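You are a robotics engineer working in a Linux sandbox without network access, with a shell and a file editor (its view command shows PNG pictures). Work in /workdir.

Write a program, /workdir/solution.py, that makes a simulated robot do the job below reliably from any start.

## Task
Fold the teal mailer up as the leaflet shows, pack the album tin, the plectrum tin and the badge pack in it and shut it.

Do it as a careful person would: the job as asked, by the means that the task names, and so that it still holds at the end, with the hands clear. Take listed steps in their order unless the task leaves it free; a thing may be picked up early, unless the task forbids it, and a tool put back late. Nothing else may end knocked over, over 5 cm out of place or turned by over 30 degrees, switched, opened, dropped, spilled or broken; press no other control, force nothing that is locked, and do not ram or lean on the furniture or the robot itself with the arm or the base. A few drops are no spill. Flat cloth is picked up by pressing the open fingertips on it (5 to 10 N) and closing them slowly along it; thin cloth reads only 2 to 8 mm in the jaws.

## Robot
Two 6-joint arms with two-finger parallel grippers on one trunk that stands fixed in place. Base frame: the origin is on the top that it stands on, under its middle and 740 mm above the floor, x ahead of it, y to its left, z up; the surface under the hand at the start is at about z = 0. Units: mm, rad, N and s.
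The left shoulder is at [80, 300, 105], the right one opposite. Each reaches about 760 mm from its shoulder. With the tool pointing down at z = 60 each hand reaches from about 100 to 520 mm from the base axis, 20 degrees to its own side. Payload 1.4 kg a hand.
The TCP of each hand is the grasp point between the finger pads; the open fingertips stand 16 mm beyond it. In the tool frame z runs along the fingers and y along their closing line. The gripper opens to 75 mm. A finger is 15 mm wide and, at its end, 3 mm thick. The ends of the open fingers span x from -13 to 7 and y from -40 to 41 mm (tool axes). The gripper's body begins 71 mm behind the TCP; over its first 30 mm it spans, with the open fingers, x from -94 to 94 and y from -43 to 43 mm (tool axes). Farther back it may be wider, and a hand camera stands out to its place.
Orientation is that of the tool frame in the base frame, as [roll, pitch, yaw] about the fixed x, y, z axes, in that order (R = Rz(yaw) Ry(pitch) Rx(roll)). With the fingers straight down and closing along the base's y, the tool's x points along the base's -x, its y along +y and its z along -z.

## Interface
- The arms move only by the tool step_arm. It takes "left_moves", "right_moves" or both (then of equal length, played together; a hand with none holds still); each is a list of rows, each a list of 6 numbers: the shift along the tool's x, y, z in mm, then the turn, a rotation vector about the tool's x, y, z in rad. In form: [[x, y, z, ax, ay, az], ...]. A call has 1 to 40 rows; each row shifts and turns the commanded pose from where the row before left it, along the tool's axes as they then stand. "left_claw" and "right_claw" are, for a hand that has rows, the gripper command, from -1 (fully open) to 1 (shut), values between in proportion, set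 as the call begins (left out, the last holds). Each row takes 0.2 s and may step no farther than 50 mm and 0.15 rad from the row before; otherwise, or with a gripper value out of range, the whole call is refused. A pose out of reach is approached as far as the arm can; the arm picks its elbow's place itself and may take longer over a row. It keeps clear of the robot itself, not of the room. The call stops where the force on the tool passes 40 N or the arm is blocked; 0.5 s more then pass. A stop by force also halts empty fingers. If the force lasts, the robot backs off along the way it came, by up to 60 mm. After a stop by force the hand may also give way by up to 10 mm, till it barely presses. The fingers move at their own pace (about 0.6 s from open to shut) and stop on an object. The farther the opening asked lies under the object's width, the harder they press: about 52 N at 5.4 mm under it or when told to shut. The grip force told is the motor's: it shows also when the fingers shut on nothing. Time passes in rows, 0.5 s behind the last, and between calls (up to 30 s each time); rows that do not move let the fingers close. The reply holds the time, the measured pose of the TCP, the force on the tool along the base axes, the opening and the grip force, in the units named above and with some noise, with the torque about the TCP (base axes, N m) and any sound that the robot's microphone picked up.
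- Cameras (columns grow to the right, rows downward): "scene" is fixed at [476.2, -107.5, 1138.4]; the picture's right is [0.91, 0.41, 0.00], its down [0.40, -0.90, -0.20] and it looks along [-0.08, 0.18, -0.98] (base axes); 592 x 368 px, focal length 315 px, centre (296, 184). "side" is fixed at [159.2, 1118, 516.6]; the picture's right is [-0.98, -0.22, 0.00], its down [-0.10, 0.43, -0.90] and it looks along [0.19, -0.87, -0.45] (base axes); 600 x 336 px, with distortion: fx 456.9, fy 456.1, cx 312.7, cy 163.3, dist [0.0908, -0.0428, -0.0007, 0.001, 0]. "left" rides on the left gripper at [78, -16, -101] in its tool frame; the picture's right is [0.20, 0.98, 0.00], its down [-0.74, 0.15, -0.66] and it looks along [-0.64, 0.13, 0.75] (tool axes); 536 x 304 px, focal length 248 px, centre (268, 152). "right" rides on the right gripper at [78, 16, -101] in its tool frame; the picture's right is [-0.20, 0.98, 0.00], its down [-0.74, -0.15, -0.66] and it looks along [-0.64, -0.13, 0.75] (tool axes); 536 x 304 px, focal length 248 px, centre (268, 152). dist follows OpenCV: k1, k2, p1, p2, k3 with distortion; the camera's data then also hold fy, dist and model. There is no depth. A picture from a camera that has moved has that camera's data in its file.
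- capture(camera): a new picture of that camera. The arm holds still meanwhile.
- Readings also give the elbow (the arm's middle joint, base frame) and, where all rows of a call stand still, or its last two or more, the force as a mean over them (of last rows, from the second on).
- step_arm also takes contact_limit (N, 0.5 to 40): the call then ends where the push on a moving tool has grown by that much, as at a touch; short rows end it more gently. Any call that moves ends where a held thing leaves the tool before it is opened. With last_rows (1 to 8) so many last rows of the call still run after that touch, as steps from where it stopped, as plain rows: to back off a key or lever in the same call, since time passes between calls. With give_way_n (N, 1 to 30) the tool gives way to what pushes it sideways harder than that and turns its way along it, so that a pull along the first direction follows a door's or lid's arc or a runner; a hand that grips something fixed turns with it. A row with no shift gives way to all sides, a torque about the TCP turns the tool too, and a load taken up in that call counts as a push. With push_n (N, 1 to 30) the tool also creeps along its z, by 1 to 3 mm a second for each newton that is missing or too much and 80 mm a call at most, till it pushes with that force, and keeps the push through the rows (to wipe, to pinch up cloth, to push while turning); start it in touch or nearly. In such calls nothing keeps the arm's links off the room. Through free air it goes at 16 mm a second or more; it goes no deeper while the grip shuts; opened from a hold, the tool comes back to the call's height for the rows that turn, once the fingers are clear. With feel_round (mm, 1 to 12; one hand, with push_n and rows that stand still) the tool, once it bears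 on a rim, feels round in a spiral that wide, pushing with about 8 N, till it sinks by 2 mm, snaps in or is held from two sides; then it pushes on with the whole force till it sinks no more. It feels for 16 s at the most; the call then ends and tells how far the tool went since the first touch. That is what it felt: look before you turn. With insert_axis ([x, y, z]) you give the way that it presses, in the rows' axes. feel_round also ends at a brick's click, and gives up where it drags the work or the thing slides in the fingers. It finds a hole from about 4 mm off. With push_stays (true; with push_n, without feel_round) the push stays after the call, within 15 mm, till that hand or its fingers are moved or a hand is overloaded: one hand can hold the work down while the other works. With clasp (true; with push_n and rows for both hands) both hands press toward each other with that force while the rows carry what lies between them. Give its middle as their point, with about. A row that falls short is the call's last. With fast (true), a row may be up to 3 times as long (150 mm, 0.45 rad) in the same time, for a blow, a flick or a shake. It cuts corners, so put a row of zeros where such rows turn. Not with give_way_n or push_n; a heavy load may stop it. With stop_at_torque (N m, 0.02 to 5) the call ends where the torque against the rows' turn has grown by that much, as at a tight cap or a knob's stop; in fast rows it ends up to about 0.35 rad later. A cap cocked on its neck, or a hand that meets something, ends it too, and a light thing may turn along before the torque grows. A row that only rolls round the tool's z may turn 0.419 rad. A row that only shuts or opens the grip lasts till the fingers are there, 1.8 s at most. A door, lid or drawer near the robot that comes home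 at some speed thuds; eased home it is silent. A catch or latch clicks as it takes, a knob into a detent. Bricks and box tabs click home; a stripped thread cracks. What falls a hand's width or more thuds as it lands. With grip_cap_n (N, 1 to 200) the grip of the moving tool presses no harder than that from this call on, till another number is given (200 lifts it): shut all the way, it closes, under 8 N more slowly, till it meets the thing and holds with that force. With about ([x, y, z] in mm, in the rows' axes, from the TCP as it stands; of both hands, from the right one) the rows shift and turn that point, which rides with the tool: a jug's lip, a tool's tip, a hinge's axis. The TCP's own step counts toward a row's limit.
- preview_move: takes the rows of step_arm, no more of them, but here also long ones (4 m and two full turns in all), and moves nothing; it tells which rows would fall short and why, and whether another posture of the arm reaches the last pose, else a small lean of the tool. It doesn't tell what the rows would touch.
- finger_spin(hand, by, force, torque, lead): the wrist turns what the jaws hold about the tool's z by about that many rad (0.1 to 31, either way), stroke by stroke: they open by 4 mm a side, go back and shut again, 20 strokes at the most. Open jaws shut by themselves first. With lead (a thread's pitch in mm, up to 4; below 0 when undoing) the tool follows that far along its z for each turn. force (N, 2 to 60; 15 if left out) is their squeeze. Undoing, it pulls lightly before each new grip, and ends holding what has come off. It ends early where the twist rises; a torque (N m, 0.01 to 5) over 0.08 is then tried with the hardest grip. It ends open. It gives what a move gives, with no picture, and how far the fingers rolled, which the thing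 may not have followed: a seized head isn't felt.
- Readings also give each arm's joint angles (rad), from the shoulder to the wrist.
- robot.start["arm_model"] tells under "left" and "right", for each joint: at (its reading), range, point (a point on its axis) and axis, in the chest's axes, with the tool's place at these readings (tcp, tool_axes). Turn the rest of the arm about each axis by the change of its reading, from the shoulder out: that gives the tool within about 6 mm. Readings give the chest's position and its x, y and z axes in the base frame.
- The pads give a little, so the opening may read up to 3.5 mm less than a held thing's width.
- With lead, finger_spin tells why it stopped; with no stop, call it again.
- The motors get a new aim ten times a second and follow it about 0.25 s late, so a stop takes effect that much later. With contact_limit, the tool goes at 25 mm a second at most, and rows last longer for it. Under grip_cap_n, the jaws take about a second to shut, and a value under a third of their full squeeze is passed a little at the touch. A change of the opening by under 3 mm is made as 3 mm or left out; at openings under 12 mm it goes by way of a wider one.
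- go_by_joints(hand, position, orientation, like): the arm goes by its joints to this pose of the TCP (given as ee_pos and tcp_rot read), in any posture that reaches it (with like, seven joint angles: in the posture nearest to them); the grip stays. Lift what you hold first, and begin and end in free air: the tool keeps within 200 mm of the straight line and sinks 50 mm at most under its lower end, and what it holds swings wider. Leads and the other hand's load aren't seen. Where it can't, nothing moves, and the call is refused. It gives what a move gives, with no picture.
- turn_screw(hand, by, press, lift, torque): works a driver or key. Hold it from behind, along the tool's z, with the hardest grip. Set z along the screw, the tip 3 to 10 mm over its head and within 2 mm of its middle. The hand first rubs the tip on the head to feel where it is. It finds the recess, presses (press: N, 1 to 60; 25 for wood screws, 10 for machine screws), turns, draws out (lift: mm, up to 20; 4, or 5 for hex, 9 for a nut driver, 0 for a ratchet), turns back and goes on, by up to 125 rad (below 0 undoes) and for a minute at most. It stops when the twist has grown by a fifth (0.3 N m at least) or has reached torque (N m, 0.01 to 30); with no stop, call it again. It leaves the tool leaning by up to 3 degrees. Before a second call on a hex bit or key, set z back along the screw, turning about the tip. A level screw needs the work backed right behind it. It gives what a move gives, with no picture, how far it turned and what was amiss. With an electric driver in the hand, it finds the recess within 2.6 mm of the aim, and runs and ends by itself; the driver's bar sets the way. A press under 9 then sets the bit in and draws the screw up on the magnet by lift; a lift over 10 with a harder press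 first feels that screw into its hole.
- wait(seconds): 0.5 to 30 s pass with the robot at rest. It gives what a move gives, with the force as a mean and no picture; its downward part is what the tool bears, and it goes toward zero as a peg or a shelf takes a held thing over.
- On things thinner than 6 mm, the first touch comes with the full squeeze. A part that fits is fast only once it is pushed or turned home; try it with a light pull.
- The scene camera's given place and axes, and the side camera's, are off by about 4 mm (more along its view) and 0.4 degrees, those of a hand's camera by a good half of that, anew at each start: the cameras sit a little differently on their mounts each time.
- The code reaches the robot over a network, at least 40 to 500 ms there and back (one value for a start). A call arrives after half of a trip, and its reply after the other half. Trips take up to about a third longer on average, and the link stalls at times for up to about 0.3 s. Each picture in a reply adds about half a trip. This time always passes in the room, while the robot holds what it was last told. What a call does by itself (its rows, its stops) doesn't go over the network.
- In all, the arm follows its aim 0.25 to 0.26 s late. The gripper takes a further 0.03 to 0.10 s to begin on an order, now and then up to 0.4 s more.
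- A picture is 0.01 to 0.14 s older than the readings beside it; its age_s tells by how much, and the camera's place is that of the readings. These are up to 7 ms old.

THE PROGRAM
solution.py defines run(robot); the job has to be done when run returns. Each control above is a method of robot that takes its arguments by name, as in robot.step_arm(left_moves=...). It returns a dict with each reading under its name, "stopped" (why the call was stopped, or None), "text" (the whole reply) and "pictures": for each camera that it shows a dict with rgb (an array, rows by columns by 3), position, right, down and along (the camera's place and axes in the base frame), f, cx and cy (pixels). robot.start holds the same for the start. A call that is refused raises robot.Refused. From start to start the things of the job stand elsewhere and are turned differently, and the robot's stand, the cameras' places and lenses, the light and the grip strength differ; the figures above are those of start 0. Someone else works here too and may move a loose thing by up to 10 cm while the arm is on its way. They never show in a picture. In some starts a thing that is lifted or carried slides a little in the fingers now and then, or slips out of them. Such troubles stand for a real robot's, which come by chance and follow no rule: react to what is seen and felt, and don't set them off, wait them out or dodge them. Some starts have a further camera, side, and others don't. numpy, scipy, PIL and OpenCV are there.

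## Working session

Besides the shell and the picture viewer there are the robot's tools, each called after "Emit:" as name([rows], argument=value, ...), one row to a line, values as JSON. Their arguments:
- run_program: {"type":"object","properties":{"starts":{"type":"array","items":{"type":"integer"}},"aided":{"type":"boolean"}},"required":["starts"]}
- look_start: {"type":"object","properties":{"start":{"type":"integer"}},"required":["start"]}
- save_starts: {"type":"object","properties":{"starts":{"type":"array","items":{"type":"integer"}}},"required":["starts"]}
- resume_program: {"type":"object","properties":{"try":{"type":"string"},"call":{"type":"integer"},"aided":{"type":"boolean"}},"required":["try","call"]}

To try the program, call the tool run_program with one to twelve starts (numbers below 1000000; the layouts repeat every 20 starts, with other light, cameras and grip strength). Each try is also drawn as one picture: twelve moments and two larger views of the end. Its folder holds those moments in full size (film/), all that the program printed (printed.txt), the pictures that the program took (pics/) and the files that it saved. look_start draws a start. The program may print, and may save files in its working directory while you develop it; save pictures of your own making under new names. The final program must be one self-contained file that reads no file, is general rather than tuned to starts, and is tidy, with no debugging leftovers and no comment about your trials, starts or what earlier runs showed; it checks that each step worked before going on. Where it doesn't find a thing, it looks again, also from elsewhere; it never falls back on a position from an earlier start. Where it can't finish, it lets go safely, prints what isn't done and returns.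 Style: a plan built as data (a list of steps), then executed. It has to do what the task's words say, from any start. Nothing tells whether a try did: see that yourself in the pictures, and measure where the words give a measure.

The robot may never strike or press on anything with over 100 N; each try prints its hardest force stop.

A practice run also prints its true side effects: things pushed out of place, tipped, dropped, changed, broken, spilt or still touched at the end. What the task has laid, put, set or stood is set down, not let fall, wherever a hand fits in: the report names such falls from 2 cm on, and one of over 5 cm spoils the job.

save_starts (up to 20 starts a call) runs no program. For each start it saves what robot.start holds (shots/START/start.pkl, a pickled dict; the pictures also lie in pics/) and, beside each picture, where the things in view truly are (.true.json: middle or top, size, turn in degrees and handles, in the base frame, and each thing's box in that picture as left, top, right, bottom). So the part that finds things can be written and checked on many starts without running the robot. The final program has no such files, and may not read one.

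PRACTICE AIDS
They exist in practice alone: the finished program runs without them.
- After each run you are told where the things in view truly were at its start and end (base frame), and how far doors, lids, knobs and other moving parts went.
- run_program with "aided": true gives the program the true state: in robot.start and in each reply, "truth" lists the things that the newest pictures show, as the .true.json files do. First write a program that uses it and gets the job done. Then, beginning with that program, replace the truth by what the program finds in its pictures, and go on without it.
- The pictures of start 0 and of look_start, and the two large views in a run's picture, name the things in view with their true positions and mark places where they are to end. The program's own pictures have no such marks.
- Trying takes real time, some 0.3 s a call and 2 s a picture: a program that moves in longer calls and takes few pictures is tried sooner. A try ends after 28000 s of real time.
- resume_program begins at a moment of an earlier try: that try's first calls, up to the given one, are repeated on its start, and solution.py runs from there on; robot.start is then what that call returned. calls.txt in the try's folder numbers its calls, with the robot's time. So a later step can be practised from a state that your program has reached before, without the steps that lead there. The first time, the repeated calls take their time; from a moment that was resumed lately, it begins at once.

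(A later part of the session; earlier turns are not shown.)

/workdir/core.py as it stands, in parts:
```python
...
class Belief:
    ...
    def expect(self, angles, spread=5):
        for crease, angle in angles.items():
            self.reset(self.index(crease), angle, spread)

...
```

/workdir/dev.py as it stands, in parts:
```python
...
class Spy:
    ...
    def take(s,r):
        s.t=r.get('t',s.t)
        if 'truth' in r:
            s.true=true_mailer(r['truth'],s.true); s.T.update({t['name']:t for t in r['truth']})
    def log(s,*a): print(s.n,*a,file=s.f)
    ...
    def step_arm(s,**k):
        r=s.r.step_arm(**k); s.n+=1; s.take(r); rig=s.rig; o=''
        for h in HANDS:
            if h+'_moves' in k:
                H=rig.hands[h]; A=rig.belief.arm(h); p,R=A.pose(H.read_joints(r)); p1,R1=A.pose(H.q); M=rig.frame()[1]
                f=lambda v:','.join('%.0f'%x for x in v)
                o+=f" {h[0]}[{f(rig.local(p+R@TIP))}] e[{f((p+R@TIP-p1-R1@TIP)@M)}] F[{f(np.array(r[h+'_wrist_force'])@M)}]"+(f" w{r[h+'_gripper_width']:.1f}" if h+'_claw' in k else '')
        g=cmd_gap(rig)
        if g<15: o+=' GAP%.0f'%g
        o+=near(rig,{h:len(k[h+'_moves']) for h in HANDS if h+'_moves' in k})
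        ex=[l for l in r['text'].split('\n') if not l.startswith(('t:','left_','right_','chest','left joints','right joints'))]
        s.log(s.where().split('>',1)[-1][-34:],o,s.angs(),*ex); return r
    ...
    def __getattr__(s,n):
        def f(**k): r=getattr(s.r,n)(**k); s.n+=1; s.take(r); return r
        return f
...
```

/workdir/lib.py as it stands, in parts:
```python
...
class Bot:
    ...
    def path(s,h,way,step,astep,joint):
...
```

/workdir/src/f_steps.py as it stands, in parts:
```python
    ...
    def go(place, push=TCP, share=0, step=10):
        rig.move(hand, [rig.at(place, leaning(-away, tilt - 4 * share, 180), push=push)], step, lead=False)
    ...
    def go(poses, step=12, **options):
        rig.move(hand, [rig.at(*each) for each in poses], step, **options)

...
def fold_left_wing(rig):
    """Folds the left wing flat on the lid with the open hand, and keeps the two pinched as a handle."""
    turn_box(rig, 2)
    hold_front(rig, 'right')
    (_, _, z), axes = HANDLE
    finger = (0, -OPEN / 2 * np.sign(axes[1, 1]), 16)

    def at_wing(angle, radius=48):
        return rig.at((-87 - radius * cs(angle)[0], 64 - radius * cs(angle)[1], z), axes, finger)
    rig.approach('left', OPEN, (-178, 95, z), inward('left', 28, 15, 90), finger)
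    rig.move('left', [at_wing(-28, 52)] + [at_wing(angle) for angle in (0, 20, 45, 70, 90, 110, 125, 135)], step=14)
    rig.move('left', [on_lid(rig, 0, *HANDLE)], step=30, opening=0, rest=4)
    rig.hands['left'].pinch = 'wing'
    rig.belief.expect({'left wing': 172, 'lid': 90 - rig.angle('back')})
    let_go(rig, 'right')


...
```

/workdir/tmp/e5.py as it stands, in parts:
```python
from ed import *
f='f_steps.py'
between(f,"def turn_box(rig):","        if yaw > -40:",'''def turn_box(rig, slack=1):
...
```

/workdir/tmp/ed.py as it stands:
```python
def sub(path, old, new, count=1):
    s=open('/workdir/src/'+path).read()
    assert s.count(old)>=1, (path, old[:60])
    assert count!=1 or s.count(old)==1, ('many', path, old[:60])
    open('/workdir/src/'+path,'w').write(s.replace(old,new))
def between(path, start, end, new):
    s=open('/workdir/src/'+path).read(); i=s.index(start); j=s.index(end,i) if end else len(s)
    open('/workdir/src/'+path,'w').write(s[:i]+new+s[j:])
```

```bash
cd /workdir; cat > tmp/e6.py <<'E'
from ed import *
f='f_steps.py'
sub(f,"step=30, opening=0, rest=4)\n    rig.hands['left'].pinch = 'wing'\n    rig.belief.expect({'left wing': 172,","step=30, opening=13, rest=4)\n    rig.hands['left'].pinch = 'wing'\n    rig.belief.expect({'left wing': 162,")
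E
cd tmp; python e6.py; cd ..; python build.py
python - <<'E'
s=open('/workdir/dev.py').read()
s=s.replace("def f(**k): r=getattr(s.r,n)(**k); s.n+=1; s.take(r); return r","def f(**k): r=getattr(s.r,n)(**k); s.n+=1; s.take(r); s.log('   CALL',n,k.get('hand')); return r")
s=s.replace("""f" w{r[h+'_gripper_width']:.1f}" if""","""f" w{r[h+'_gripper_width']:.1f}/{r[h+'_gripper_force']:.0f}" if""")
open('/workdir/dev.py','w').write(s)
E
cat > solution.py <<'E'
import sys; sys.path.insert(0,'/workdir')
import dev
def run(robot): dev.go(robot,src='063_',tries=3)
E
python tmp/fake.py "" 14 | tail -3
```

```text
389 
```

Emit:
run_program(starts=[38,39,43,46,49,51,48,54,40,41,42,53], aided=true)

```text
start 38: the program ran to its end; ended at 1002 s after 562 calls; force stops 0; side effects: none; picture: runs/063_start38/film.png
truly, at the start (base frame, mm): teal mailer middle [296.0, 179.0, 2.0], turned 179.0 degrees; album tin middle [244.0, -201.0, 8.0], turned -85.0 degrees; teal mailer inside top [296.0, 175.0, 3.0], turned 179.0 degrees; plectrum tin middle [445.0, -129.0, 8.0], turned -108.0 degrees; badge pack middle [585.0, -63.0, 8.0], turned 80.0 degrees; teal mailer left front ear middle [419.0, 271.0, 2.0], turned to -0.0 degrees (shut 90.0, open 0.0); teal mailer front wall middle [298.0, 274.0, 2.0], turned to 0.0 degrees (shut 90.0, open 0.0); teal mailer left outer wall middle [431.0, 176.0, 2.0], turned to -0.0 degrees (shut 90.0, open 0.0); teal mailer left wall top middle [471.0, 175.0, 2.0], turned to 0.0 degrees (shut 90.0, open 0.0); teal mailer left inner wall middle [510.0, 174.0, 2.0], turned to 0.0 degrees (shut 90.0, open 0.0); teal mailer left back ear middle [415.0, 82.0, 2.0], turned to 0.0 degrees (shut 90.0, open 0.0); teal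 mailer right front ear middle [177.0, 276.0, 2.0], turned to -0.0 degrees (shut 90.0, open 0.0); teal mailer tuck flap middle [290.0, -101.0, 2.0], turned to -0.0 degrees (shut 90.0, open 0.0); teal mailer back wall middle [294.0, 83.0, 2.0], turned to -0.0 degrees (shut 90.0, open 0.0); teal mailer right outer wall middle [161.0, 182.0, 2.0], turned to -0.0 degrees (shut 90.0, open 0.0); teal mailer left lid wing middle [406.0, -13.0, 2.0], turned to 0.0 degrees (shut 90.0, open 0.0)
truly, at the end (base frame, mm): teal mailer middle [365.0, -35.0, 2.0], turned -93.0 degrees; album tin middle [357.0, -43.0, 11.0], turned 177.0 degrees; plectrum tin middle [358.0, -43.0, 27.0], turned 177.0 degrees; badge pack middle [361.0, -43.0, 43.0], turned -3.0 degrees; teal mailer right lid wing middle [372.0, -150.0, 111.0], turned to -10.4 degrees (shut 90.0, open 0.0); teal mailer right wall top middle [359.0, -130.0, 74.0], turned to 92.4 degrees (shut 90.0, open 0.0); teal mailer right front ear middle [326.0, -128.0, 37.0], turned to 89.5 degrees (shut 90.0, open 0.0); teal mailer right outer wall middle [359.0, -134.0, 38.0], turned to 89.6 degrees (shut 90.0, open 0.0); teal mailer right inner wall middle [359.0, -126.0, 38.0], turned to 87.0 degrees (shut 90.0, open 0.0); teal mailer right back ear middle [391.0, -132.0, 36.0], turned to 89.5 degrees (shut 90.0, open 0.0); mailer leaflet middle [629.0, 505.0, 133.0], turned -90.0 degrees; teal mailer left wall top middle [370.0, 60.0, 75.0], turned to 81.3 degrees (shut 90.0, open 0.0); teal mailer left front ear middle [338.0, 62.0, 37.0], turned to 89.5 degrees (shut 90.0, open 0.0); teal mailer left outer wall middle [371.0, 63.0, 38.0], turned to 89.7 degrees (shut 90.0, open 0.0); teal mailer tuck flap middle [303.0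, -31.0, 160.0], turned to -2.1 degrees (shut 90.0, open 0.0); bench video light middle [296.0, 810.0, 257.0], turned 54.0 degrees
truly, parts that move: teal mailer left front ear turns from 90 (shut) to 0 (open) degrees: -0 at the start, -38.3 to 165.5 on the way, 89.5 at the end; teal mailer front wall turns from 90 (shut) to 0 (open) degrees: 0 at the start, -0.1 to 150.5 on the way, 89.6 at the end; teal mailer left outer wall turns from 90 (shut) to 0 (open) degrees: -0 at the start, -0.1 to 90.3 on the way, 89.7 at the end; teal mailer left wall top turns from 90 (shut) to 0 (open) degrees: 0 at the start, 0 to 98.3 on the way, 81.3 at the end; teal mailer left inner wall turns from 90 (shut) to 0 (open) degrees: 0 at the start, -0.1 to 109.3 on the way, 98.1 at the end; teal mailer left back ear turns from 90 (shut) to 0 (open) degrees: 0 at the start, -67.9 to 170.6 on the way, 89.5 at the end; teal mailer right front ear turns from 90 (shut) to 0 (open) degrees: -0 at the start, -38.3 to 168.9 on the way, 89.5 at the end; teal mailer tuck flap turns from 90 (shut) to 0 (open) degrees: -0 at the start, -15.5 to 69.6 on the way, -2.1 at the end

562 F=90 B=91 L=55 T=-2 lFE=90 lBE=90 lWg=103 lO=90 lW=81 lI=98 rFE=90 rBE=90 rWg=-10 rO=90 rW=92 rI=87 @365,-35,0,-93

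start 39: the program ran to its end; ended at 982 s after 578 calls; force stops 1, the hardest at 40 N; side effects: mo box lid is still touched; mo box left dust is still touched; picture: runs/063_start39/film.png
truly, at the start (base frame, mm): teal mailer middle [268.0, 130.0, 2.0], turned -114.0 degrees; album tin middle [531.0, -295.0, 8.0], turned -3.0 degrees; teal mailer inside top [271.0, 128.0, 3.0], turned -114.0 degrees; plectrum tin middle [295.0, -163.0, 8.0], turned -131.0 degrees; badge pack middle [494.0, -134.0, 8.0], turned -35.0 degrees; teal mailer left inner wall middle [355.0, 325.0, 2.0], turned to 0.0 degrees (shut 90.0, open 0.0); teal mailer left wall top middle [339.0, 290.0, 2.0], turned to 0.0 degrees (shut 90.0, open 0.0); teal mailer left outer wall middle [323.0, 253.0, 2.0], turned to -0.0 degrees (shut 90.0, open 0.0); teal mailer left back ear middle [403.0, 202.0, 2.0], turned to 0.0 degrees (shut 90.0, open 0.0); teal mailer left lid wing middle [487.0, 157.0, 2.0], turned to 0.0 degrees (shut 90.0, open 0.0); teal mailer left front ear middle [232.0, 279.0, 2.0], turned to -0.0 degrees (shut 90.0, open 0.0); teal mailer back wall middle [355.0, 91.0, 2.0], turned to -0.0 degrees (shut 90.0, open 0.0); teal mailer lid middle [441.0, 53.0, 2.0], turned to -0.0 degrees (shut 90.0, open 0.0); teal mailer front wall middle [181.0, 169.0, 2.0], turned to -0.0 degrees (shut 90.0, open 0.0); teal mailer right lid wing middle [394.0, -52.0, 2.0], turned to 0.0 degrees (shut 90.0, open 0.0); mailer leaflet middle [629.0, 505.0, 133.0], turned -90.0 degrees
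truly, at the end (base frame, mm): teal mailer middle [423.0, 31.0, 2.0], turned -39.0 degrees; album tin middle [427.0, 16.0, 11.0], turned 51.0 degrees; teal mailer inside top [426.0, 34.0, 3.0], turned -39.0 degrees; plectrum tin middle [429.0, 12.0, 27.0], turned -131.0 degrees; badge pack middle [434.0, 13.0, 43.0], turned 48.0 degrees; teal mailer left lid wing middle [382.0, 80.0, 111.0], turned to 151.8 degrees (shut 90.0, open 0.0); teal mailer left wall top middle [349.0, 91.0, 76.0], turned to 80.4 degrees (shut 90.0, open 0.0); teal mailer tuck flap middle [393.0, -6.0, 168.0], turned to 41.4 degrees (shut 90.0, open 0.0); teal mailer lid middle [437.0, 47.0, 119.0], turned to 38.8 degrees (shut 90.0, open 0.0); teal mailer right front ear middle [476.0, -54.0, 37.0], turned to 89.5 degrees (shut 90.0, open 0.0); teal mailer left inner wall middle [352.0, 89.0, 40.0], turned to 99.0 degrees (shut 90.0, open 0.0); teal mailer left outer wall middle [347.0, 93.0, 39.0], turned to 89.7 degrees (shut 90.0, open 0.0); teal mailer left front ear middle [329.0, 66.0, 38.0], turned to 89.5 degrees (shut 90.0, open 0.0); teal mailer left back ear middle [369.0, 116.0, 37.0], turned to 89.5 degrees (shut 90.0, open 0.0); teal mailer right wall top middle [497.0, -29.0, 74.0], turned to 94.8 degrees (shut 90.0, open 0.0); teal mailer front wall middle [386.0, -15.0, 38.0], turned to 89.7 degrees (shut 90.0, open 0.0)
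truly, parts that move: teal mailer left inner wall turns from 90 (shut) to 0 (open) degrees: 0 at the start, -0.1 to 109.4 on the way, 99 at the end; teal mailer left wall top turns from 90 (shut) to 0 (open) degrees: 0 at the start, 0 to 98.2 on the way, 80.4 at the end; teal mailer left outer wall turns from 90 (shut) to 0 (open) degrees: -0 at the start, -0.1 to 89.9 on the way, 89.7 at the end; teal mailer left back ear turns from 90 (shut) to 0 (open) degrees: 0 at the start, -33.6 to 171.9 on the way, 89.5 at the end; teal mailer left lid wing turns from 90 (shut) to 0 (open) degrees: 0 at the start, 0 to 172 on the way, 151.8 at the end; teal mailer left front ear turns from 90 (shut) to 0 (open) degrees: -0 at the start, -37.4 to 166.8 on the way, 89.5 at the end; teal mailer back wall turns from 90 (shut) to 0 (open) degrees: -0 at the start, -0 to 150.4 on the way, 90.8 at the end; teal mailer lid turns from 90 (shut) to 0 (open) degrees: -0 at the start, -2.1 to 79.8 on the way, 38.8 at the end
!575 the tuck flap does not go in behind the front wall.
!578 the right hand cannot reach [404. -26. 222.].
!578 the right hand cannot reach [404. -26. 222.].
FAILED tuck the flap in
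578 F=90 B=91 L=39 T=41 lFE=90 lBE=90 lWg=152 lO=90 lW=80 lI=99 rFE=90 rBE=90 rWg=-13 rO=90 rW=95 rI=96 @423,31,0,-39

start 43: the program ran to its end; ended at 952 s after 515 calls; force stops 0; side effects: mo box flap is still touched; picture: runs/063_start43/film.png
truly, at the start (base frame, mm): teal mailer middle [217.0, 71.0, 2.0], turned -27.0 degrees; album tin middle [269.0, -165.0, 8.0], turned 141.0 degrees; teal mailer inside top [219.0, 75.0, 3.0], turned -27.0 degrees; plectrum tin middle [581.0, -293.0, 8.0], turned 93.0 degrees; badge pack middle [459.0, -163.0, 8.0], turned -82.0 degrees; teal mailer tuck flap middle [346.0, 319.0, 2.0], turned to -0.0 degrees (shut 90.0, open 0.0); teal mailer right lid wing middle [406.0, 186.0, 2.0], turned to 0.0 degrees (shut 90.0, open 0.0); teal mailer lid middle [304.0, 239.0, 2.0], turned to -0.0 degrees (shut 90.0, open 0.0); teal mailer back wall middle [261.0, 156.0, 2.0], turned to -0.0 degrees (shut 90.0, open 0.0); teal mailer left lid wing middle [203.0, 292.0, 2.0], turned to 0.0 degrees (shut 90.0, open 0.0); teal mailer right back ear middle [368.0, 99.0, 2.0], turned to 0.0 degrees (shut 90.0, open 0.0); mailer leaflet middle [629.0, 455.0, 133.0], turned -90.0 degrees; teal mailer right front ear middle [281.0, -68.0, 2.0], turned to -0.0 degrees (shut 90.0, open 0.0); teal mailer left back ear middle [153.0, 211.0, 2.0], turned to 0.0 degrees (shut 90.0, open 0.0); teal mailer right inner wall middle [407.0, -27.0, 2.0], turned to 0.0 degrees (shut 90.0, open 0.0); teal mailer right wall top middle [372.0, -9.0, 2.0], turned to 0.0 degrees (shut 90.0, open 0.0)
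truly, at the end (base frame, mm): teal mailer middle [434.0, 21.0, 2.0], turned -52.0 degrees; album tin middle [442.0, 5.0, 11.0], turned -146.0 degrees; teal mailer inside top [437.0, 23.0, 3.0], turned -52.0 degrees; plectrum tin middle [436.0, -1.0, 27.0], turned 33.0 degrees; badge pack middle [434.0, -6.0, 43.0], turned -147.0 degrees; teal mailer left lid wing middle [382.0, 83.0, 93.0], turned to 103.2 degrees (shut 90.0, open 0.0); teal mailer left wall top middle [375.0, 95.0, 75.0], turned to 81.1 degrees (shut 90.0, open 0.0); teal mailer tuck flap middle [390.0, -14.0, 165.0], turned to 18.2 degrees (shut 90.0, open 0.0); teal mailer lid middle [446.0, 31.0, 113.0], turned to 47.1 degrees (shut 90.0, open 0.0); teal mailer left inner wall middle [377.0, 93.0, 40.0], turned to 98.3 degrees (shut 90.0, open 0.0); teal mailer left outer wall middle [373.0, 98.0, 38.0], turned to 89.7 degrees (shut 90.0, open 0.0); teal mailer left back ear middle [400.0, 115.0, 36.0], turned to 89.5 degrees (shut 90.0, open 0.0); teal mailer front wall middle [388.0, -16.0, 38.0], turned to 90.0 degrees (shut 90.0, open 0.0); teal mailer back wall middle [480.0, 57.0, 38.0], turned to 90.7 degrees (shut 90.0, open 0.0); teal mailer right wall top middle [493.0, -54.0, 74.0], turned to 94.7 degrees (shut 90.0, open 0.0); teal mailer right lid wing middle [519.0, -57.0, 116.0], turned to -7.8 degrees (shut 90.0, open 0.0)
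truly, parts that move: teal mailer tuck flap turns from 90 (shut) to 0 (open) degrees: -0 at the start, -0 to 59.2 on the way, 18.2 at the end; teal mailer right lid wing turns from 90 (shut) to 0 (open) degrees: 0 at the start, -19.6 to 10.5 on the way, -7.8 at the end; teal mailer lid turns from 90 (shut) to 0 (open) degrees: -0 at the start, -3.3 to 80.2 on the way, 47.1 at the end; teal mailer back wall turns from 90 (shut) to 0 (open) degrees: -0 at the start, -0.1 to 151.9 on the way, 90.7 at the end; teal mailer left lid wing turns from 90 (shut) to 0 (open) degrees: 0 at the start, 0 to 172 on the way, 103.2 at the end; teal mailer right back ear turns from 90 (shut) to 0 (open) degrees: 0 at the start, -39.6 to 171.9 on the way, 89.5 at the end; teal mailer right front ear turns from 90 (shut) to 0 (open) degrees: -0 at the start, -53.7 to 167.8 on the way, 89.5 at the end; teal mailer left back ear turns from 90 (shut) to 0 (open) degrees: 0 at the start, -39.6 to 172 on the way, 89.5 at the end
!505 the cameras do not make out the lid.
!515 the right hand cannot reach [416. -22. 222.].
!515 the right hand cannot reach [416. -22. 222.].
FAILED tuck the flap in
515 F=90 B=91 L=47 T=18 lFE=90 lBE=90 lWg=103 lO=90 lW=81 lI=98 rFE=90 rBE=90 rWg=-8 rO=90 rW=95 rI=85 @434,21,0,-52

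start 46: the program ran to its end; ended at 1018 s after 548 calls; force stops 1, the hardest at 40 N; side effects: none; picture: runs/063_start46/film.png
truly, at the start (base frame, mm): teal mailer middle [372.0, 46.0, 2.0], turned 86.0 degrees; album tin middle [336.0, -316.0, 8.0], turned -13.0 degrees; teal mailer inside top [368.0, 46.0, 3.0], turned 86.0 degrees; plectrum tin middle [110.0, -139.0, 8.0], turned -116.0 degrees; badge pack middle [555.0, -98.0, 8.0], turned 98.0 degrees; teal mailer right inner wall middle [388.0, 260.0, 2.0], turned to 0.0 degrees (shut 90.0, open 0.0); teal mailer right wall top middle [385.0, 220.0, 2.0], turned to 0.0 degrees (shut 90.0, open 0.0); teal mailer right outer wall middle [382.0, 181.0, 2.0], turned to -0.0 degrees (shut 90.0, open 0.0); teal mailer left inner wall middle [355.0, -167.0, 2.0], turned to 0.0 degrees (shut 90.0, open 0.0); teal mailer right front ear middle [475.0, 160.0, 2.0], turned to -0.0 degrees (shut 90.0, open 0.0); teal mailer right back ear middle [287.0, 174.0, 2.0], turned to 0.0 degrees (shut 90.0, open 0.0); teal mailer left wall top middle [358.0, -128.0, 2.0], turned to 0.0 degrees (shut 90.0, open 0.0); teal mailer left outer wall middle [361.0, -88.0, 2.0], turned to -0.0 degrees (shut 90.0, open 0.0); teal mailer left front ear middle [456.0, -82.0, 2.0], turned to -0.0 degrees (shut 90.0, open 0.0); teal mailer right lid wing middle [192.0, 175.0, 2.0], turned to 0.0 degrees (shut 90.0, open 0.0); teal mailer left back ear middle [269.0, -68.0, 2.0], turned to 0.0 degrees (shut 90.0, open 0.0)
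truly, at the end (base frame, mm): teal mailer middle [455.0, 57.0, 2.0], turned -45.0 degrees; album tin middle [462.0, 36.0, 11.0], turned 45.0 degrees; teal mailer inside top [458.0, 60.0, 3.0], turned -45.0 degrees; plectrum tin middle [494.0, 6.0, 21.0], turned -135.0 degrees; badge pack middle [495.0, 4.0, 37.0], turned 45.0 degrees; teal mailer tuck flap middle [409.0, 12.0, 149.0], turned to 31.9 degrees (shut 90.0, open 0.0); teal mailer left lid wing middle [396.0, 112.0, 89.0], turned to 103.0 degrees (shut 90.0, open 0.0); teal mailer left wall top middle [388.0, 125.0, 75.0], turned to 80.9 degrees (shut 90.0, open 0.0); teal mailer lid middle [464.0, 66.0, 110.0], turned to 51.3 degrees (shut 90.0, open 0.0); teal mailer right lid wing middle [546.0, -12.0, 114.0], turned to -11.6 degrees (shut 90.0, open 0.0); teal mailer right wall top middle [521.0, -11.0, 74.0], turned to 91.4 degrees (shut 90.0, open 0.0); teal mailer right front ear middle [498.0, -34.0, 37.0], turned to 89.5 degrees (shut 90.0, open 0.0); teal mailer right outer wall middle [524.0, -13.0, 38.0], turned to 89.6 degrees (shut 90.0, open 0.0); teal mailer right inner wall middle [519.0, -8.0, 38.0], turned to 88.0 degrees (shut 90.0, open 0.0); teal mailer left inner wall middle [391.0, 122.0, 40.0], turned to 98.4 degrees (shut 90.0, open 0.0); teal mailer left front ear middle [365.0, 102.0, 37.0], turned to 89.5 degrees (shut 90.0, open 0.0)
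truly, parts that move: teal mailer right inner wall turns from 90 (shut) to 0 (open) degrees: 0 at the start, 0 to 111.2 on the way, 88 at the end; teal mailer right wall top turns from 90 (shut) to 0 (open) degrees: 0 at the start, 0 to 91.4 on the way, 91.4 at the end; teal mailer right outer wall turns from 90 (shut) to 0 (open) degrees: -0 at the start, -0 to 90.3 on the way, 89.6 at the end; teal mailer left inner wall turns from 90 (shut) to 0 (open) degrees: 0 at the start, -0.1 to 107 on the way, 98.4 at the end; teal mailer right front ear turns from 90 (shut) to 0 (open) degrees: -0 at the start, -41 to 165.9 on the way, 89.5 at the end; teal mailer right back ear turns from 90 (shut) to 0 (open) degrees: 0 at the start, -42.3 to 171.9 on the way, 89.5 at the end; teal mailer left wall top turns from 90 (shut) to 0 (open) degrees: 0 at the start, 0 to 98.2 on the way, 80.9 at the end; teal mailer left outer wall turns from 90 (shut) to 0 (open) degrees: -0 at the start, -0.1 to 90.2 on the way, 89.7 at the end
!536 the tuck flap does not go in behind the front wall.
!542 the right hand cannot reach [436.   5. 222.].
!548 the right hand cannot reach [436.   3. 222.].
FAILED tuck the flap in
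548 F=90 B=90 L=51 T=32 lFE=90 lBE=90 lWg=103 lO=90 lW=81 lI=98 rFE=90 rBE=90 rWg=-12 rO=90 rW=91 rI=88 @455,57,0,-45

start 49: the program ran to its end; ended at 939 s after 518 calls; force stops 0; side effects: mo box flap is still touched; picture: runs/063_start49/film.png
truly, at the start (base frame, mm): teal mailer middle [393.0, 31.0, 2.0], turned -4.0 degrees; album tin middle [478.0, -208.0, 8.0], turned 162.0 degrees; teal mailer inside top [393.0, 35.0, 3.0], turned -4.0 degrees; plectrum tin middle [409.0, -322.0, 8.0], turned 169.0 degrees; badge pack middle [220.0, -146.0, 8.0], turned 78.0 degrees; teal mailer tuck flap middle [410.0, 310.0, 2.0], turned to -0.0 degrees (shut 90.0, open 0.0); teal mailer lid middle [404.0, 220.0, 2.0], turned to -0.0 degrees (shut 90.0, open 0.0); teal mailer left lid wing middle [290.0, 227.0, 2.0], turned to 0.0 degrees (shut 90.0, open 0.0); teal mailer right lid wing middle [518.0, 213.0, 2.0], turned to 0.0 degrees (shut 90.0, open 0.0); teal mailer back wall middle [399.0, 127.0, 2.0], turned to -0.0 degrees (shut 90.0, open 0.0); teal mailer left back ear middle [277.0, 133.0, 2.0], turned to 0.0 degrees (shut 90.0, open 0.0); teal mailer right back ear middle [520.0, 118.0, 2.0], turned to 0.0 degrees (shut 90.0, open 0.0); teal mailer front wall middle [387.0, -64.0, 2.0], turned to 0.0 degrees (shut 90.0, open 0.0); teal mailer right front ear middle [508.0, -70.0, 2.0], turned to -0.0 degrees (shut 90.0, open 0.0); teal mailer left front ear middle [266.0, -55.0, 2.0], turned to -0.0 degrees (shut 90.0, open 0.0); mailer leaflet middle [629.0, 505.0, 133.0], turned -90.0 degrees
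truly, at the end (base frame, mm): teal mailer middle [444.0, 29.0, 2.0], turned -48.0 degrees; album tin middle [447.0, 15.0, 11.0], turned -139.0 degrees; teal mailer inside top [447.0, 32.0, 3.0], turned -48.0 degrees; plectrum tin middle [442.0, 2.0, 27.0], turned -138.0 degrees; badge pack middle [442.0, 0.0, 43.0], turned 42.0 degrees; teal mailer left lid wing middle [389.0, 88.0, 95.0], turned to 103.1 degrees (shut 90.0, open 0.0); teal mailer tuck flap middle [403.0, -8.0, 165.0], turned to 24.2 degrees (shut 90.0, open 0.0); teal mailer left wall top middle [380.0, 100.0, 75.0], turned to 81.5 degrees (shut 90.0, open 0.0); teal mailer lid middle [456.0, 40.0, 114.0], turned to 45.6 degrees (shut 90.0, open 0.0); teal mailer left front ear middle [356.0, 78.0, 37.0], turned to 89.5 degrees (shut 90.0, open 0.0); teal mailer left inner wall middle [383.0, 97.0, 40.0], turned to 97.9 degrees (shut 90.0, open 0.0); teal mailer left outer wall middle [378.0, 102.0, 38.0], turned to 89.7 degrees (shut 90.0, open 0.0); teal mailer left back ear middle [404.0, 121.0, 36.0], turned to 89.5 degrees (shut 90.0, open 0.0); teal mailer front wall middle [400.0, -11.0, 38.0], turned to 89.8 degrees (shut 90.0, open 0.0); teal mailer right wall top middle [508.0, -42.0, 74.0], turned to 93.1 degrees (shut 90.0, open 0.0); teal mailer right front ear middle [484.0, -63.0, 37.0], turned to 89.5 degrees (shut 90.0, open 0.0)
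truly, parts that move: teal mailer tuck flap turns from 90 (shut) to 0 (open) degrees: -0 at the start, -0 to 61.3 on the way, 24.2 at the end; teal mailer lid turns from 90 (shut) to 0 (open) degrees: -0 at the start, -1.9 to 80.1 on the way, 45.6 at the end; teal mailer left lid wing turns from 90 (shut) to 0 (open) degrees: 0 at the start, 0 to 172 on the way, 103.1 at the end; teal mailer right lid wing turns from 90 (shut) to 0 (open) degrees: 0 at the start, -16.2 to 11.7 on the way, -10.9 at the end; teal mailer back wall turns from 90 (shut) to 0 (open) degrees: -0 at the start, -0.1 to 149.9 on the way, 90.7 at the end; teal mailer left back ear turns from 90 (shut) to 0 (open) degrees: 0 at the start, -31.9 to 171.8 on the way, 89.5 at the end; teal mailer right back ear turns from 90 (shut) to 0 (open) degrees: 0 at the start, -31.9 to 171.8 on the way, 89.5 at the end; teal mailer front wall turns from 90 (shut) to 0 (open) degrees: 0 at the start, 0 to 150.8 on the way, 89.8 at the end
!506 the cameras do not make out the lid.
!518 the right hand cannot reach [427. -21. 222.].
!518 the right hand cannot reach [427. -21. 222.].
FAILED tuck the flap in
518 F=90 B=91 L=46 T=24 lFE=90 lBE=90 lWg=103 lO=90 lW=82 lI=98 rFE=90 rBE=90 rWg=-11 rO=90 rW=93 rI=94 @444,29,0,-48

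start 51: the program ran to its end; ended at 1150 s after 625 calls; force stops 2, the hardest at 40 N; side effects: mo box lid is still touched; mo box left dust is still touched; picture: runs/063_start51/film.png
truly, at the start (base frame, mm): teal mailer middle [382.0, 129.0, 2.0], turned 132.0 degrees; album tin middle [376.0, -341.0, 8.0], turned -127.0 degrees; teal mailer inside top [379.0, 127.0, 3.0], turned 132.0 degrees; plectrum tin middle [421.0, -141.0, 8.0], turned -82.0 degrees; badge pack middle [574.0, -215.0, 8.0], turned 76.0 degrees; teal mailer right front ear middle [372.0, 282.0, 2.0], turned to -0.0 degrees (shut 90.0, open 0.0); teal mailer front wall middle [453.0, 193.0, 2.0], turned to 0.0 degrees (shut 90.0, open 0.0); teal mailer right outer wall middle [293.0, 230.0, 2.0], turned to -0.0 degrees (shut 90.0, open 0.0); teal mailer right wall top middle [266.0, 260.0, 2.0], turned to 0.0 degrees (shut 90.0, open 0.0); teal mailer right inner wall middle [240.0, 289.0, 2.0], turned to 0.0 degrees (shut 90.0, open 0.0); teal mailer right back ear middle [231.0, 157.0, 2.0], turned to 0.0 degrees (shut 90.0, open 0.0); teal mailer left lid wing middle [317.0, -82.0, 2.0], turned to 0.0 degrees (shut 90.0, open 0.0); teal mailer left front ear middle [533.0, 101.0, 2.0], turned to -0.0 degrees (shut 90.0, open 0.0); teal mailer back wall middle [311.0, 66.0, 2.0], turned to -0.0 degrees (shut 90.0, open 0.0); mailer leaflet middle [629.0, 455.0, 133.0], turned -90.0 degrees; teal mailer left back ear middle [393.0, -24.0, 2.0], turned to 0.0 degrees (shut 90.0, open 0.0)
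truly, at the end (base frame, mm): teal mailer middle [403.0, 33.0, 2.0], turned -42.0 degrees; album tin middle [403.0, 20.0, 12.0], turned -133.0 degrees; teal mailer inside top [406.0, 36.0, 4.0], turned -42.0 degrees; plectrum tin middle [405.0, 17.0, 27.0], turned -133.0 degrees; badge pack middle [409.0, 13.0, 43.0], turned 46.0 degrees; teal mailer left lid wing middle [367.0, 85.0, 113.0], turned to 159.7 degrees (shut 90.0, open 0.0); teal mailer left wall top middle [333.0, 97.0, 76.0], turned to 81.0 degrees (shut 90.0, open 0.0); teal mailer lid middle [418.0, 48.0, 119.0], turned to 38.9 degrees (shut 90.0, open 0.0); teal mailer tuck flap middle [371.0, -3.0, 171.0], turned to 37.3 degrees (shut 90.0, open 0.0); teal mailer left inner wall middle [335.0, 95.0, 41.0], turned to 98.4 degrees (shut 90.0, open 0.0); teal mailer left outer wall middle [330.0, 100.0, 39.0], turned to 89.7 degrees (shut 90.0, open 0.0); teal mailer left front ear middle [311.0, 73.0, 38.0], turned to 89.5 degrees (shut 90.0, open 0.0); teal mailer front wall middle [363.0, -11.0, 38.0], turned to 89.7 degrees (shut 90.0, open 0.0); teal mailer left back ear middle [354.0, 121.0, 37.0], turned to 89.5 degrees (shut 90.0, open 0.0); teal mailer back wall middle [442.0, 76.0, 39.0], turned to 90.9 degrees (shut 90.0, open 0.0); teal mailer right front ear middle [451.0, -55.0, 37.0], turned to 89.5 degrees (shut 90.0, open 0.0)
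truly, parts that move: teal mailer right front ear turns from 90 (shut) to 0 (open) degrees: -0 at the start, -34.6 to 167.2 on the way, 89.5 at the end; teal mailer front wall turns from 90 (shut) to 0 (open) degrees: 0 at the start, 0 to 149.4 on the way, 89.7 at the end; teal mailer right outer wall turns from 90 (shut) to 0 (open) degrees: -0 at the start, -0 to 90.3 on the way, 89.6 at the end; teal mailer right wall top turns from 90 (shut) to 0 (open) degrees: 0 at the start, -0.1 to 95.7 on the way, 91.7 at the end; teal mailer right inner wall turns from 90 (shut) to 0 (open) degrees: 0 at the start, 0 to 110.8 on the way, 95.7 at the end; teal mailer right back ear turns from 90 (shut) to 0 (open) degrees: 0 at the start, -46.7 to 171.6 on the way, 89.5 at the end; teal mailer left lid wing turns from 90 (shut) to 0 (open) degrees: 0 at the start, 0 to 172 on the way, 159.7 at the end; teal mailer left front ear turns from 90 (shut) to 0 (open) degrees: -0 at the start, -34.6 to 165.1 on the way, 89.5 at the end
!622 the tuck flap does not go in behind the front wall.
!625 the right hand cannot reach [392. -22. 222.].
!625 the right hand cannot reach [392. -22. 222.].
FAILED tuck the flap in
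625 F=90 B=91 L=39 T=37 lFE=90 lBE=90 lWg=160 lO=90 lW=81 lI=98 rFE=90 rBE=90 rWg=-19 rO=90 rW=92 rI=96 @403,33,0,-42

start 48: the program ran to its end; ended at 942 s after 543 calls; force stops 0; side effects: mo box lid is still touched; mo box left dust is still touched; picture: runs/063_start48/film.png
truly, at the start (base frame, mm): teal mailer middle [257.0, 158.0, 2.0], turned 8.0 degrees; album tin middle [126.0, -158.0, 8.0], turned 173.0 degrees; teal mailer inside top [257.0, 162.0, 3.0], turned 8.0 degrees; plectrum tin middle [274.0, -218.0, 8.0], turned 149.0 degrees; badge pack middle [250.0, -64.0, 8.0], turned -37.0 degrees; teal mailer right outer wall middle [391.0, 176.0, 2.0], turned to -0.0 degrees (shut 90.0, open 0.0); teal mailer right back ear middle [365.0, 267.0, 2.0], turned to 0.0 degrees (shut 90.0, open 0.0); teal mailer right wall top middle [431.0, 181.0, 2.0], turned to 0.0 degrees (shut 90.0, open 0.0); teal mailer right inner wall middle [470.0, 187.0, 2.0], turned to 0.0 degrees (shut 90.0, open 0.0); teal mailer right front ear middle [390.0, 81.0, 2.0], turned to -0.0 degrees (shut 90.0, open 0.0); teal mailer right lid wing middle [345.0, 361.0, 2.0], turned to 0.0 degrees (shut 90.0, open 0.0); teal mailer back wall middle [244.0, 252.0, 2.0], turned to -0.0 degrees (shut 90.0, open 0.0); teal mailer front wall middle [270.0, 63.0, 2.0], turned to 0.0 degrees (shut 90.0, open 0.0); teal mailer lid middle [232.0, 345.0, 2.0], turned to -0.0 degrees (shut 90.0, open 0.0); teal mailer left back ear middle [124.0, 235.0, 2.0], turned to 0.0 degrees (shut 90.0, open 0.0); teal mailer tuck flap middle [220.0, 435.0, 2.0], turned to -0.0 degrees (shut 90.0, open 0.0)
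truly, at the end (base frame, mm): teal mailer middle [421.0, -2.0, 2.0], turned -43.0 degrees; album tin middle [426.0, -20.0, 11.0], turned -133.0 degrees; teal mailer inside top [424.0, 1.0, 3.0], turned -43.0 degrees; plectrum tin middle [429.0, -22.0, 27.0], turned -134.0 degrees; badge pack middle [430.0, -23.0, 43.0], turned 45.0 degrees; teal mailer left lid wing middle [377.0, 47.0, 105.0], turned to 142.4 degrees (shut 90.0, open 0.0); teal mailer left wall top middle [351.0, 63.0, 75.0], turned to 80.2 degrees (shut 90.0, open 0.0); teal mailer tuck flap middle [385.0, -41.0, 166.0], turned to 31.3 degrees (shut 90.0, open 0.0); teal mailer lid middle [434.0, 11.0, 116.0], turned to 42.7 degrees (shut 90.0, open 0.0); teal mailer left inner wall middle [354.0, 60.0, 40.0], turned to 99.2 degrees (shut 90.0, open 0.0); teal mailer left outer wall middle [349.0, 65.0, 38.0], turned to 89.7 degrees (shut 90.0, open 0.0); teal mailer left front ear middle [329.0, 39.0, 37.0], turned to 89.5 degrees (shut 90.0, open 0.0); teal mailer left back ear middle [373.0, 86.0, 36.0], turned to 89.5 degrees (shut 90.0, open 0.0); teal mailer front wall middle [381.0, -45.0, 38.0], turned to 89.7 degrees (shut 90.0, open 0.0); teal mailer back wall middle [461.0, 41.0, 38.0], turned to 90.9 degrees (shut 90.0, open 0.0); teal mailer right wall top middle [491.0, -67.0, 74.0], turned to 92.2 degrees (shut 90.0, open 0.0)
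truly, parts that move: teal mailer right outer wall turns from 90 (shut) to 0 (open) degrees: -0 at the start, -0 to 90.3 on the way, 89.6 at the end; teal mailer right back ear turns from 90 (shut) to 0 (open) degrees: 0 at the start, -64.6 to 172 on the way, 89.5 at the end; teal mailer right wall top turns from 90 (shut) to 0 (open) degrees: 0 at the start, 0 to 96.7 on the way, 92.2 at the end; teal mailer right inner wall turns from 90 (shut) to 0 (open) degrees: 0 at the start, 0 to 112.7 on the way, 87.6 at the end; teal mailer right front ear turns from 90 (shut) to 0 (open) degrees: -0 at the start, -39.9 to 170.3 on the way, 89.5 at the end; teal mailer right lid wing turns from 90 (shut) to 0 (open) degrees: 0 at the start, -16.8 to 21.2 on the way, -16.8 at the end; teal mailer back wall turns from 90 (shut) to 0 (open) degrees: -0 at the start, -0 to 159 on the way, 90.9 at the end; teal mailer front wall turns from 90 (shut) to 0 (open) degrees: 0 at the start, -0.3 to 150.9 on the way, 89.7 at the end
!540 the tuck flap does not go in behind the front wall.
!543 the right hand cannot reach [404. -51. 222.].
!543 the right hand cannot reach [404. -51. 222.].
FAILED tuck the flap in
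543 F=90 B=91 L=43 T=31 lFE=90 lBE=90 lWg=142 lO=90 lW=80 lI=99 rFE=90 rBE=90 rWg=-17 rO=90 rW=92 rI=88 @421,-2,0,-43

start 54: the program ran to its end; ended at 132 s after 68 calls; force stops 0; side effects: none; picture: runs/063_start54/film.png
truly, at the start (base frame, mm): teal mailer middle [185.0, 136.0, 2.0], turned 175.0 degrees; album tin middle [243.0, -288.0, 8.0], turned -178.0 degrees; teal mailer inside top [185.0, 132.0, 3.0], turned 175.0 degrees; plectrum tin middle [354.0, -378.0, 8.0], turned 104.0 degrees; badge pack middle [346.0, -175.0, 8.0], turned -4.0 degrees; teal mailer left front ear middle [314.0, 220.0, 2.0], turned to -0.0 degrees (shut 90.0, open 0.0); teal mailer left inner wall middle [399.0, 119.0, 2.0], turned to 0.0 degrees (shut 90.0, open 0.0); teal mailer left wall top middle [360.0, 122.0, 2.0], turned to 0.0 degrees (shut 90.0, open 0.0); teal mailer left outer wall middle [320.0, 125.0, 2.0], turned to -0.0 degrees (shut 90.0, open 0.0); mailer leaflet middle [579.0, 455.0, 133.0], turned -90.0 degrees; teal mailer front wall middle [193.0, 231.0, 2.0], turned to 0.0 degrees (shut 90.0, open 0.0); teal mailer left lid wing middle [284.0, -62.0, 2.0], turned to 0.0 degrees (shut 90.0, open 0.0); teal mailer left back ear middle [299.0, 32.0, 2.0], turned to 0.0 degrees (shut 90.0, open 0.0); teal mailer tuck flap middle [163.0, -143.0, 2.0], turned to -0.0 degrees (shut 90.0, open 0.0); teal mailer right front ear middle [72.0, 240.0, 2.0], turned to -0.0 degrees (shut 90.0, open 0.0); teal mailer lid middle [170.0, -53.0, 2.0], turned to -0.0 degrees (shut 90.0, open 0.0)
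truly, at the end (base frame, mm): teal mailer middle [207.0, 71.0, 2.0], turned 158.0 degrees; album tin middle [315.0, -420.0, 8.0], turned -180.0 degrees; teal mailer inside top [205.0, 67.0, 3.0], turned 158.0 degrees; plectrum tin middle [502.0, -419.0, 8.0], turned 180.0 degrees; badge pack middle [413.0, -420.0, 8.0], turned 0.0 degrees; teal mailer left front ear middle [355.0, 112.0, 2.0], turned to 0.4 degrees (shut 90.0, open 0.0); teal mailer left wall top middle [368.0, 4.0, 2.0], turned to 0.0 degrees (shut 90.0, open 0.0); teal mailer left outer wall middle [332.0, 19.0, 2.0], turned to -0.0 degrees (shut 90.0, open 0.0); teal mailer left inner wall middle [405.0, -11.0, 2.0], turned to 0.0 degrees (shut 90.0, open 0.0); teal mailer front wall middle [243.0, 159.0, 2.0], turned to -0.1 degrees (shut 90.0, open 0.0); teal mailer left back ear middle [283.0, -62.0, 2.0], turned to 0.0 degrees (shut 90.0, open 0.0); teal mailer right front ear middle [131.0, 204.0, 2.0], turned to 0.1 degrees (shut 90.0, open 0.0); teal mailer back wall middle [170.0, -17.0, 2.0], turned to 0.0 degrees (shut 90.0, open 0.0); teal mailer left lid wing middle [240.0, -148.0, 2.0], turned to 0.1 degrees (shut 90.0, open 0.0); teal mailer right outer wall middle [82.0, 122.0, 2.0], turned to 0.0 degrees (shut 90.0, open 0.0); mailer leaflet middle [579.0, 455.0, 133.0], turned -90.0 degrees
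truly, parts that move: teal mailer left front ear turns from 90 (shut) to 0 (open) degrees: -0 at the start, -0 to 0.4 on the way, 0.4 at the end; teal mailer left inner wall turns from 90 (shut) to 0 (open) degrees: 0 at the start, 0 to 0 on the way, 0 at the end; teal mailer left wall top turns from 90 (shut) to 0 (open) degrees: 0 at the start, 0 to 0 on the way, 0 at the end; teal mailer left outer wall turns from 90 (shut) to 0 (open) degrees: -0 at the start, -0 to -0 on the way, -0 at the end; teal mailer front wall turns from 90 (shut) to 0 (open) degrees: 0 at the start, -0.1 to 0 on the way, -0.1 at the end; teal mailer left lid wing turns from 90 (shut) to 0 (open) degrees: 0 at the start, 0 to 0.1 on the way, 0.1 at the end; teal mailer left back ear turns from 90 (shut) to 0 (open) degrees: 0 at the start, 0 to 0 on the way, 0 at the end; teal mailer tuck flap turns from 90 (shut) to 0 (open) degrees: -0 at the start, -0 to -0 on the way, 0 at the end
!66 there is no room for the left hand.
!67 there is no room for the left hand.
!68 there is no room for the left hand.
FAILED slide the mailer into place
68  @207,71,0,158

start 40: the program ran to its end; ended at 967 s after 543 calls; force stops 1, the hardest at 40 N; side effects: mo box lid is still touched; mo box left dust is still touched; picture: runs/063_start40/film.png
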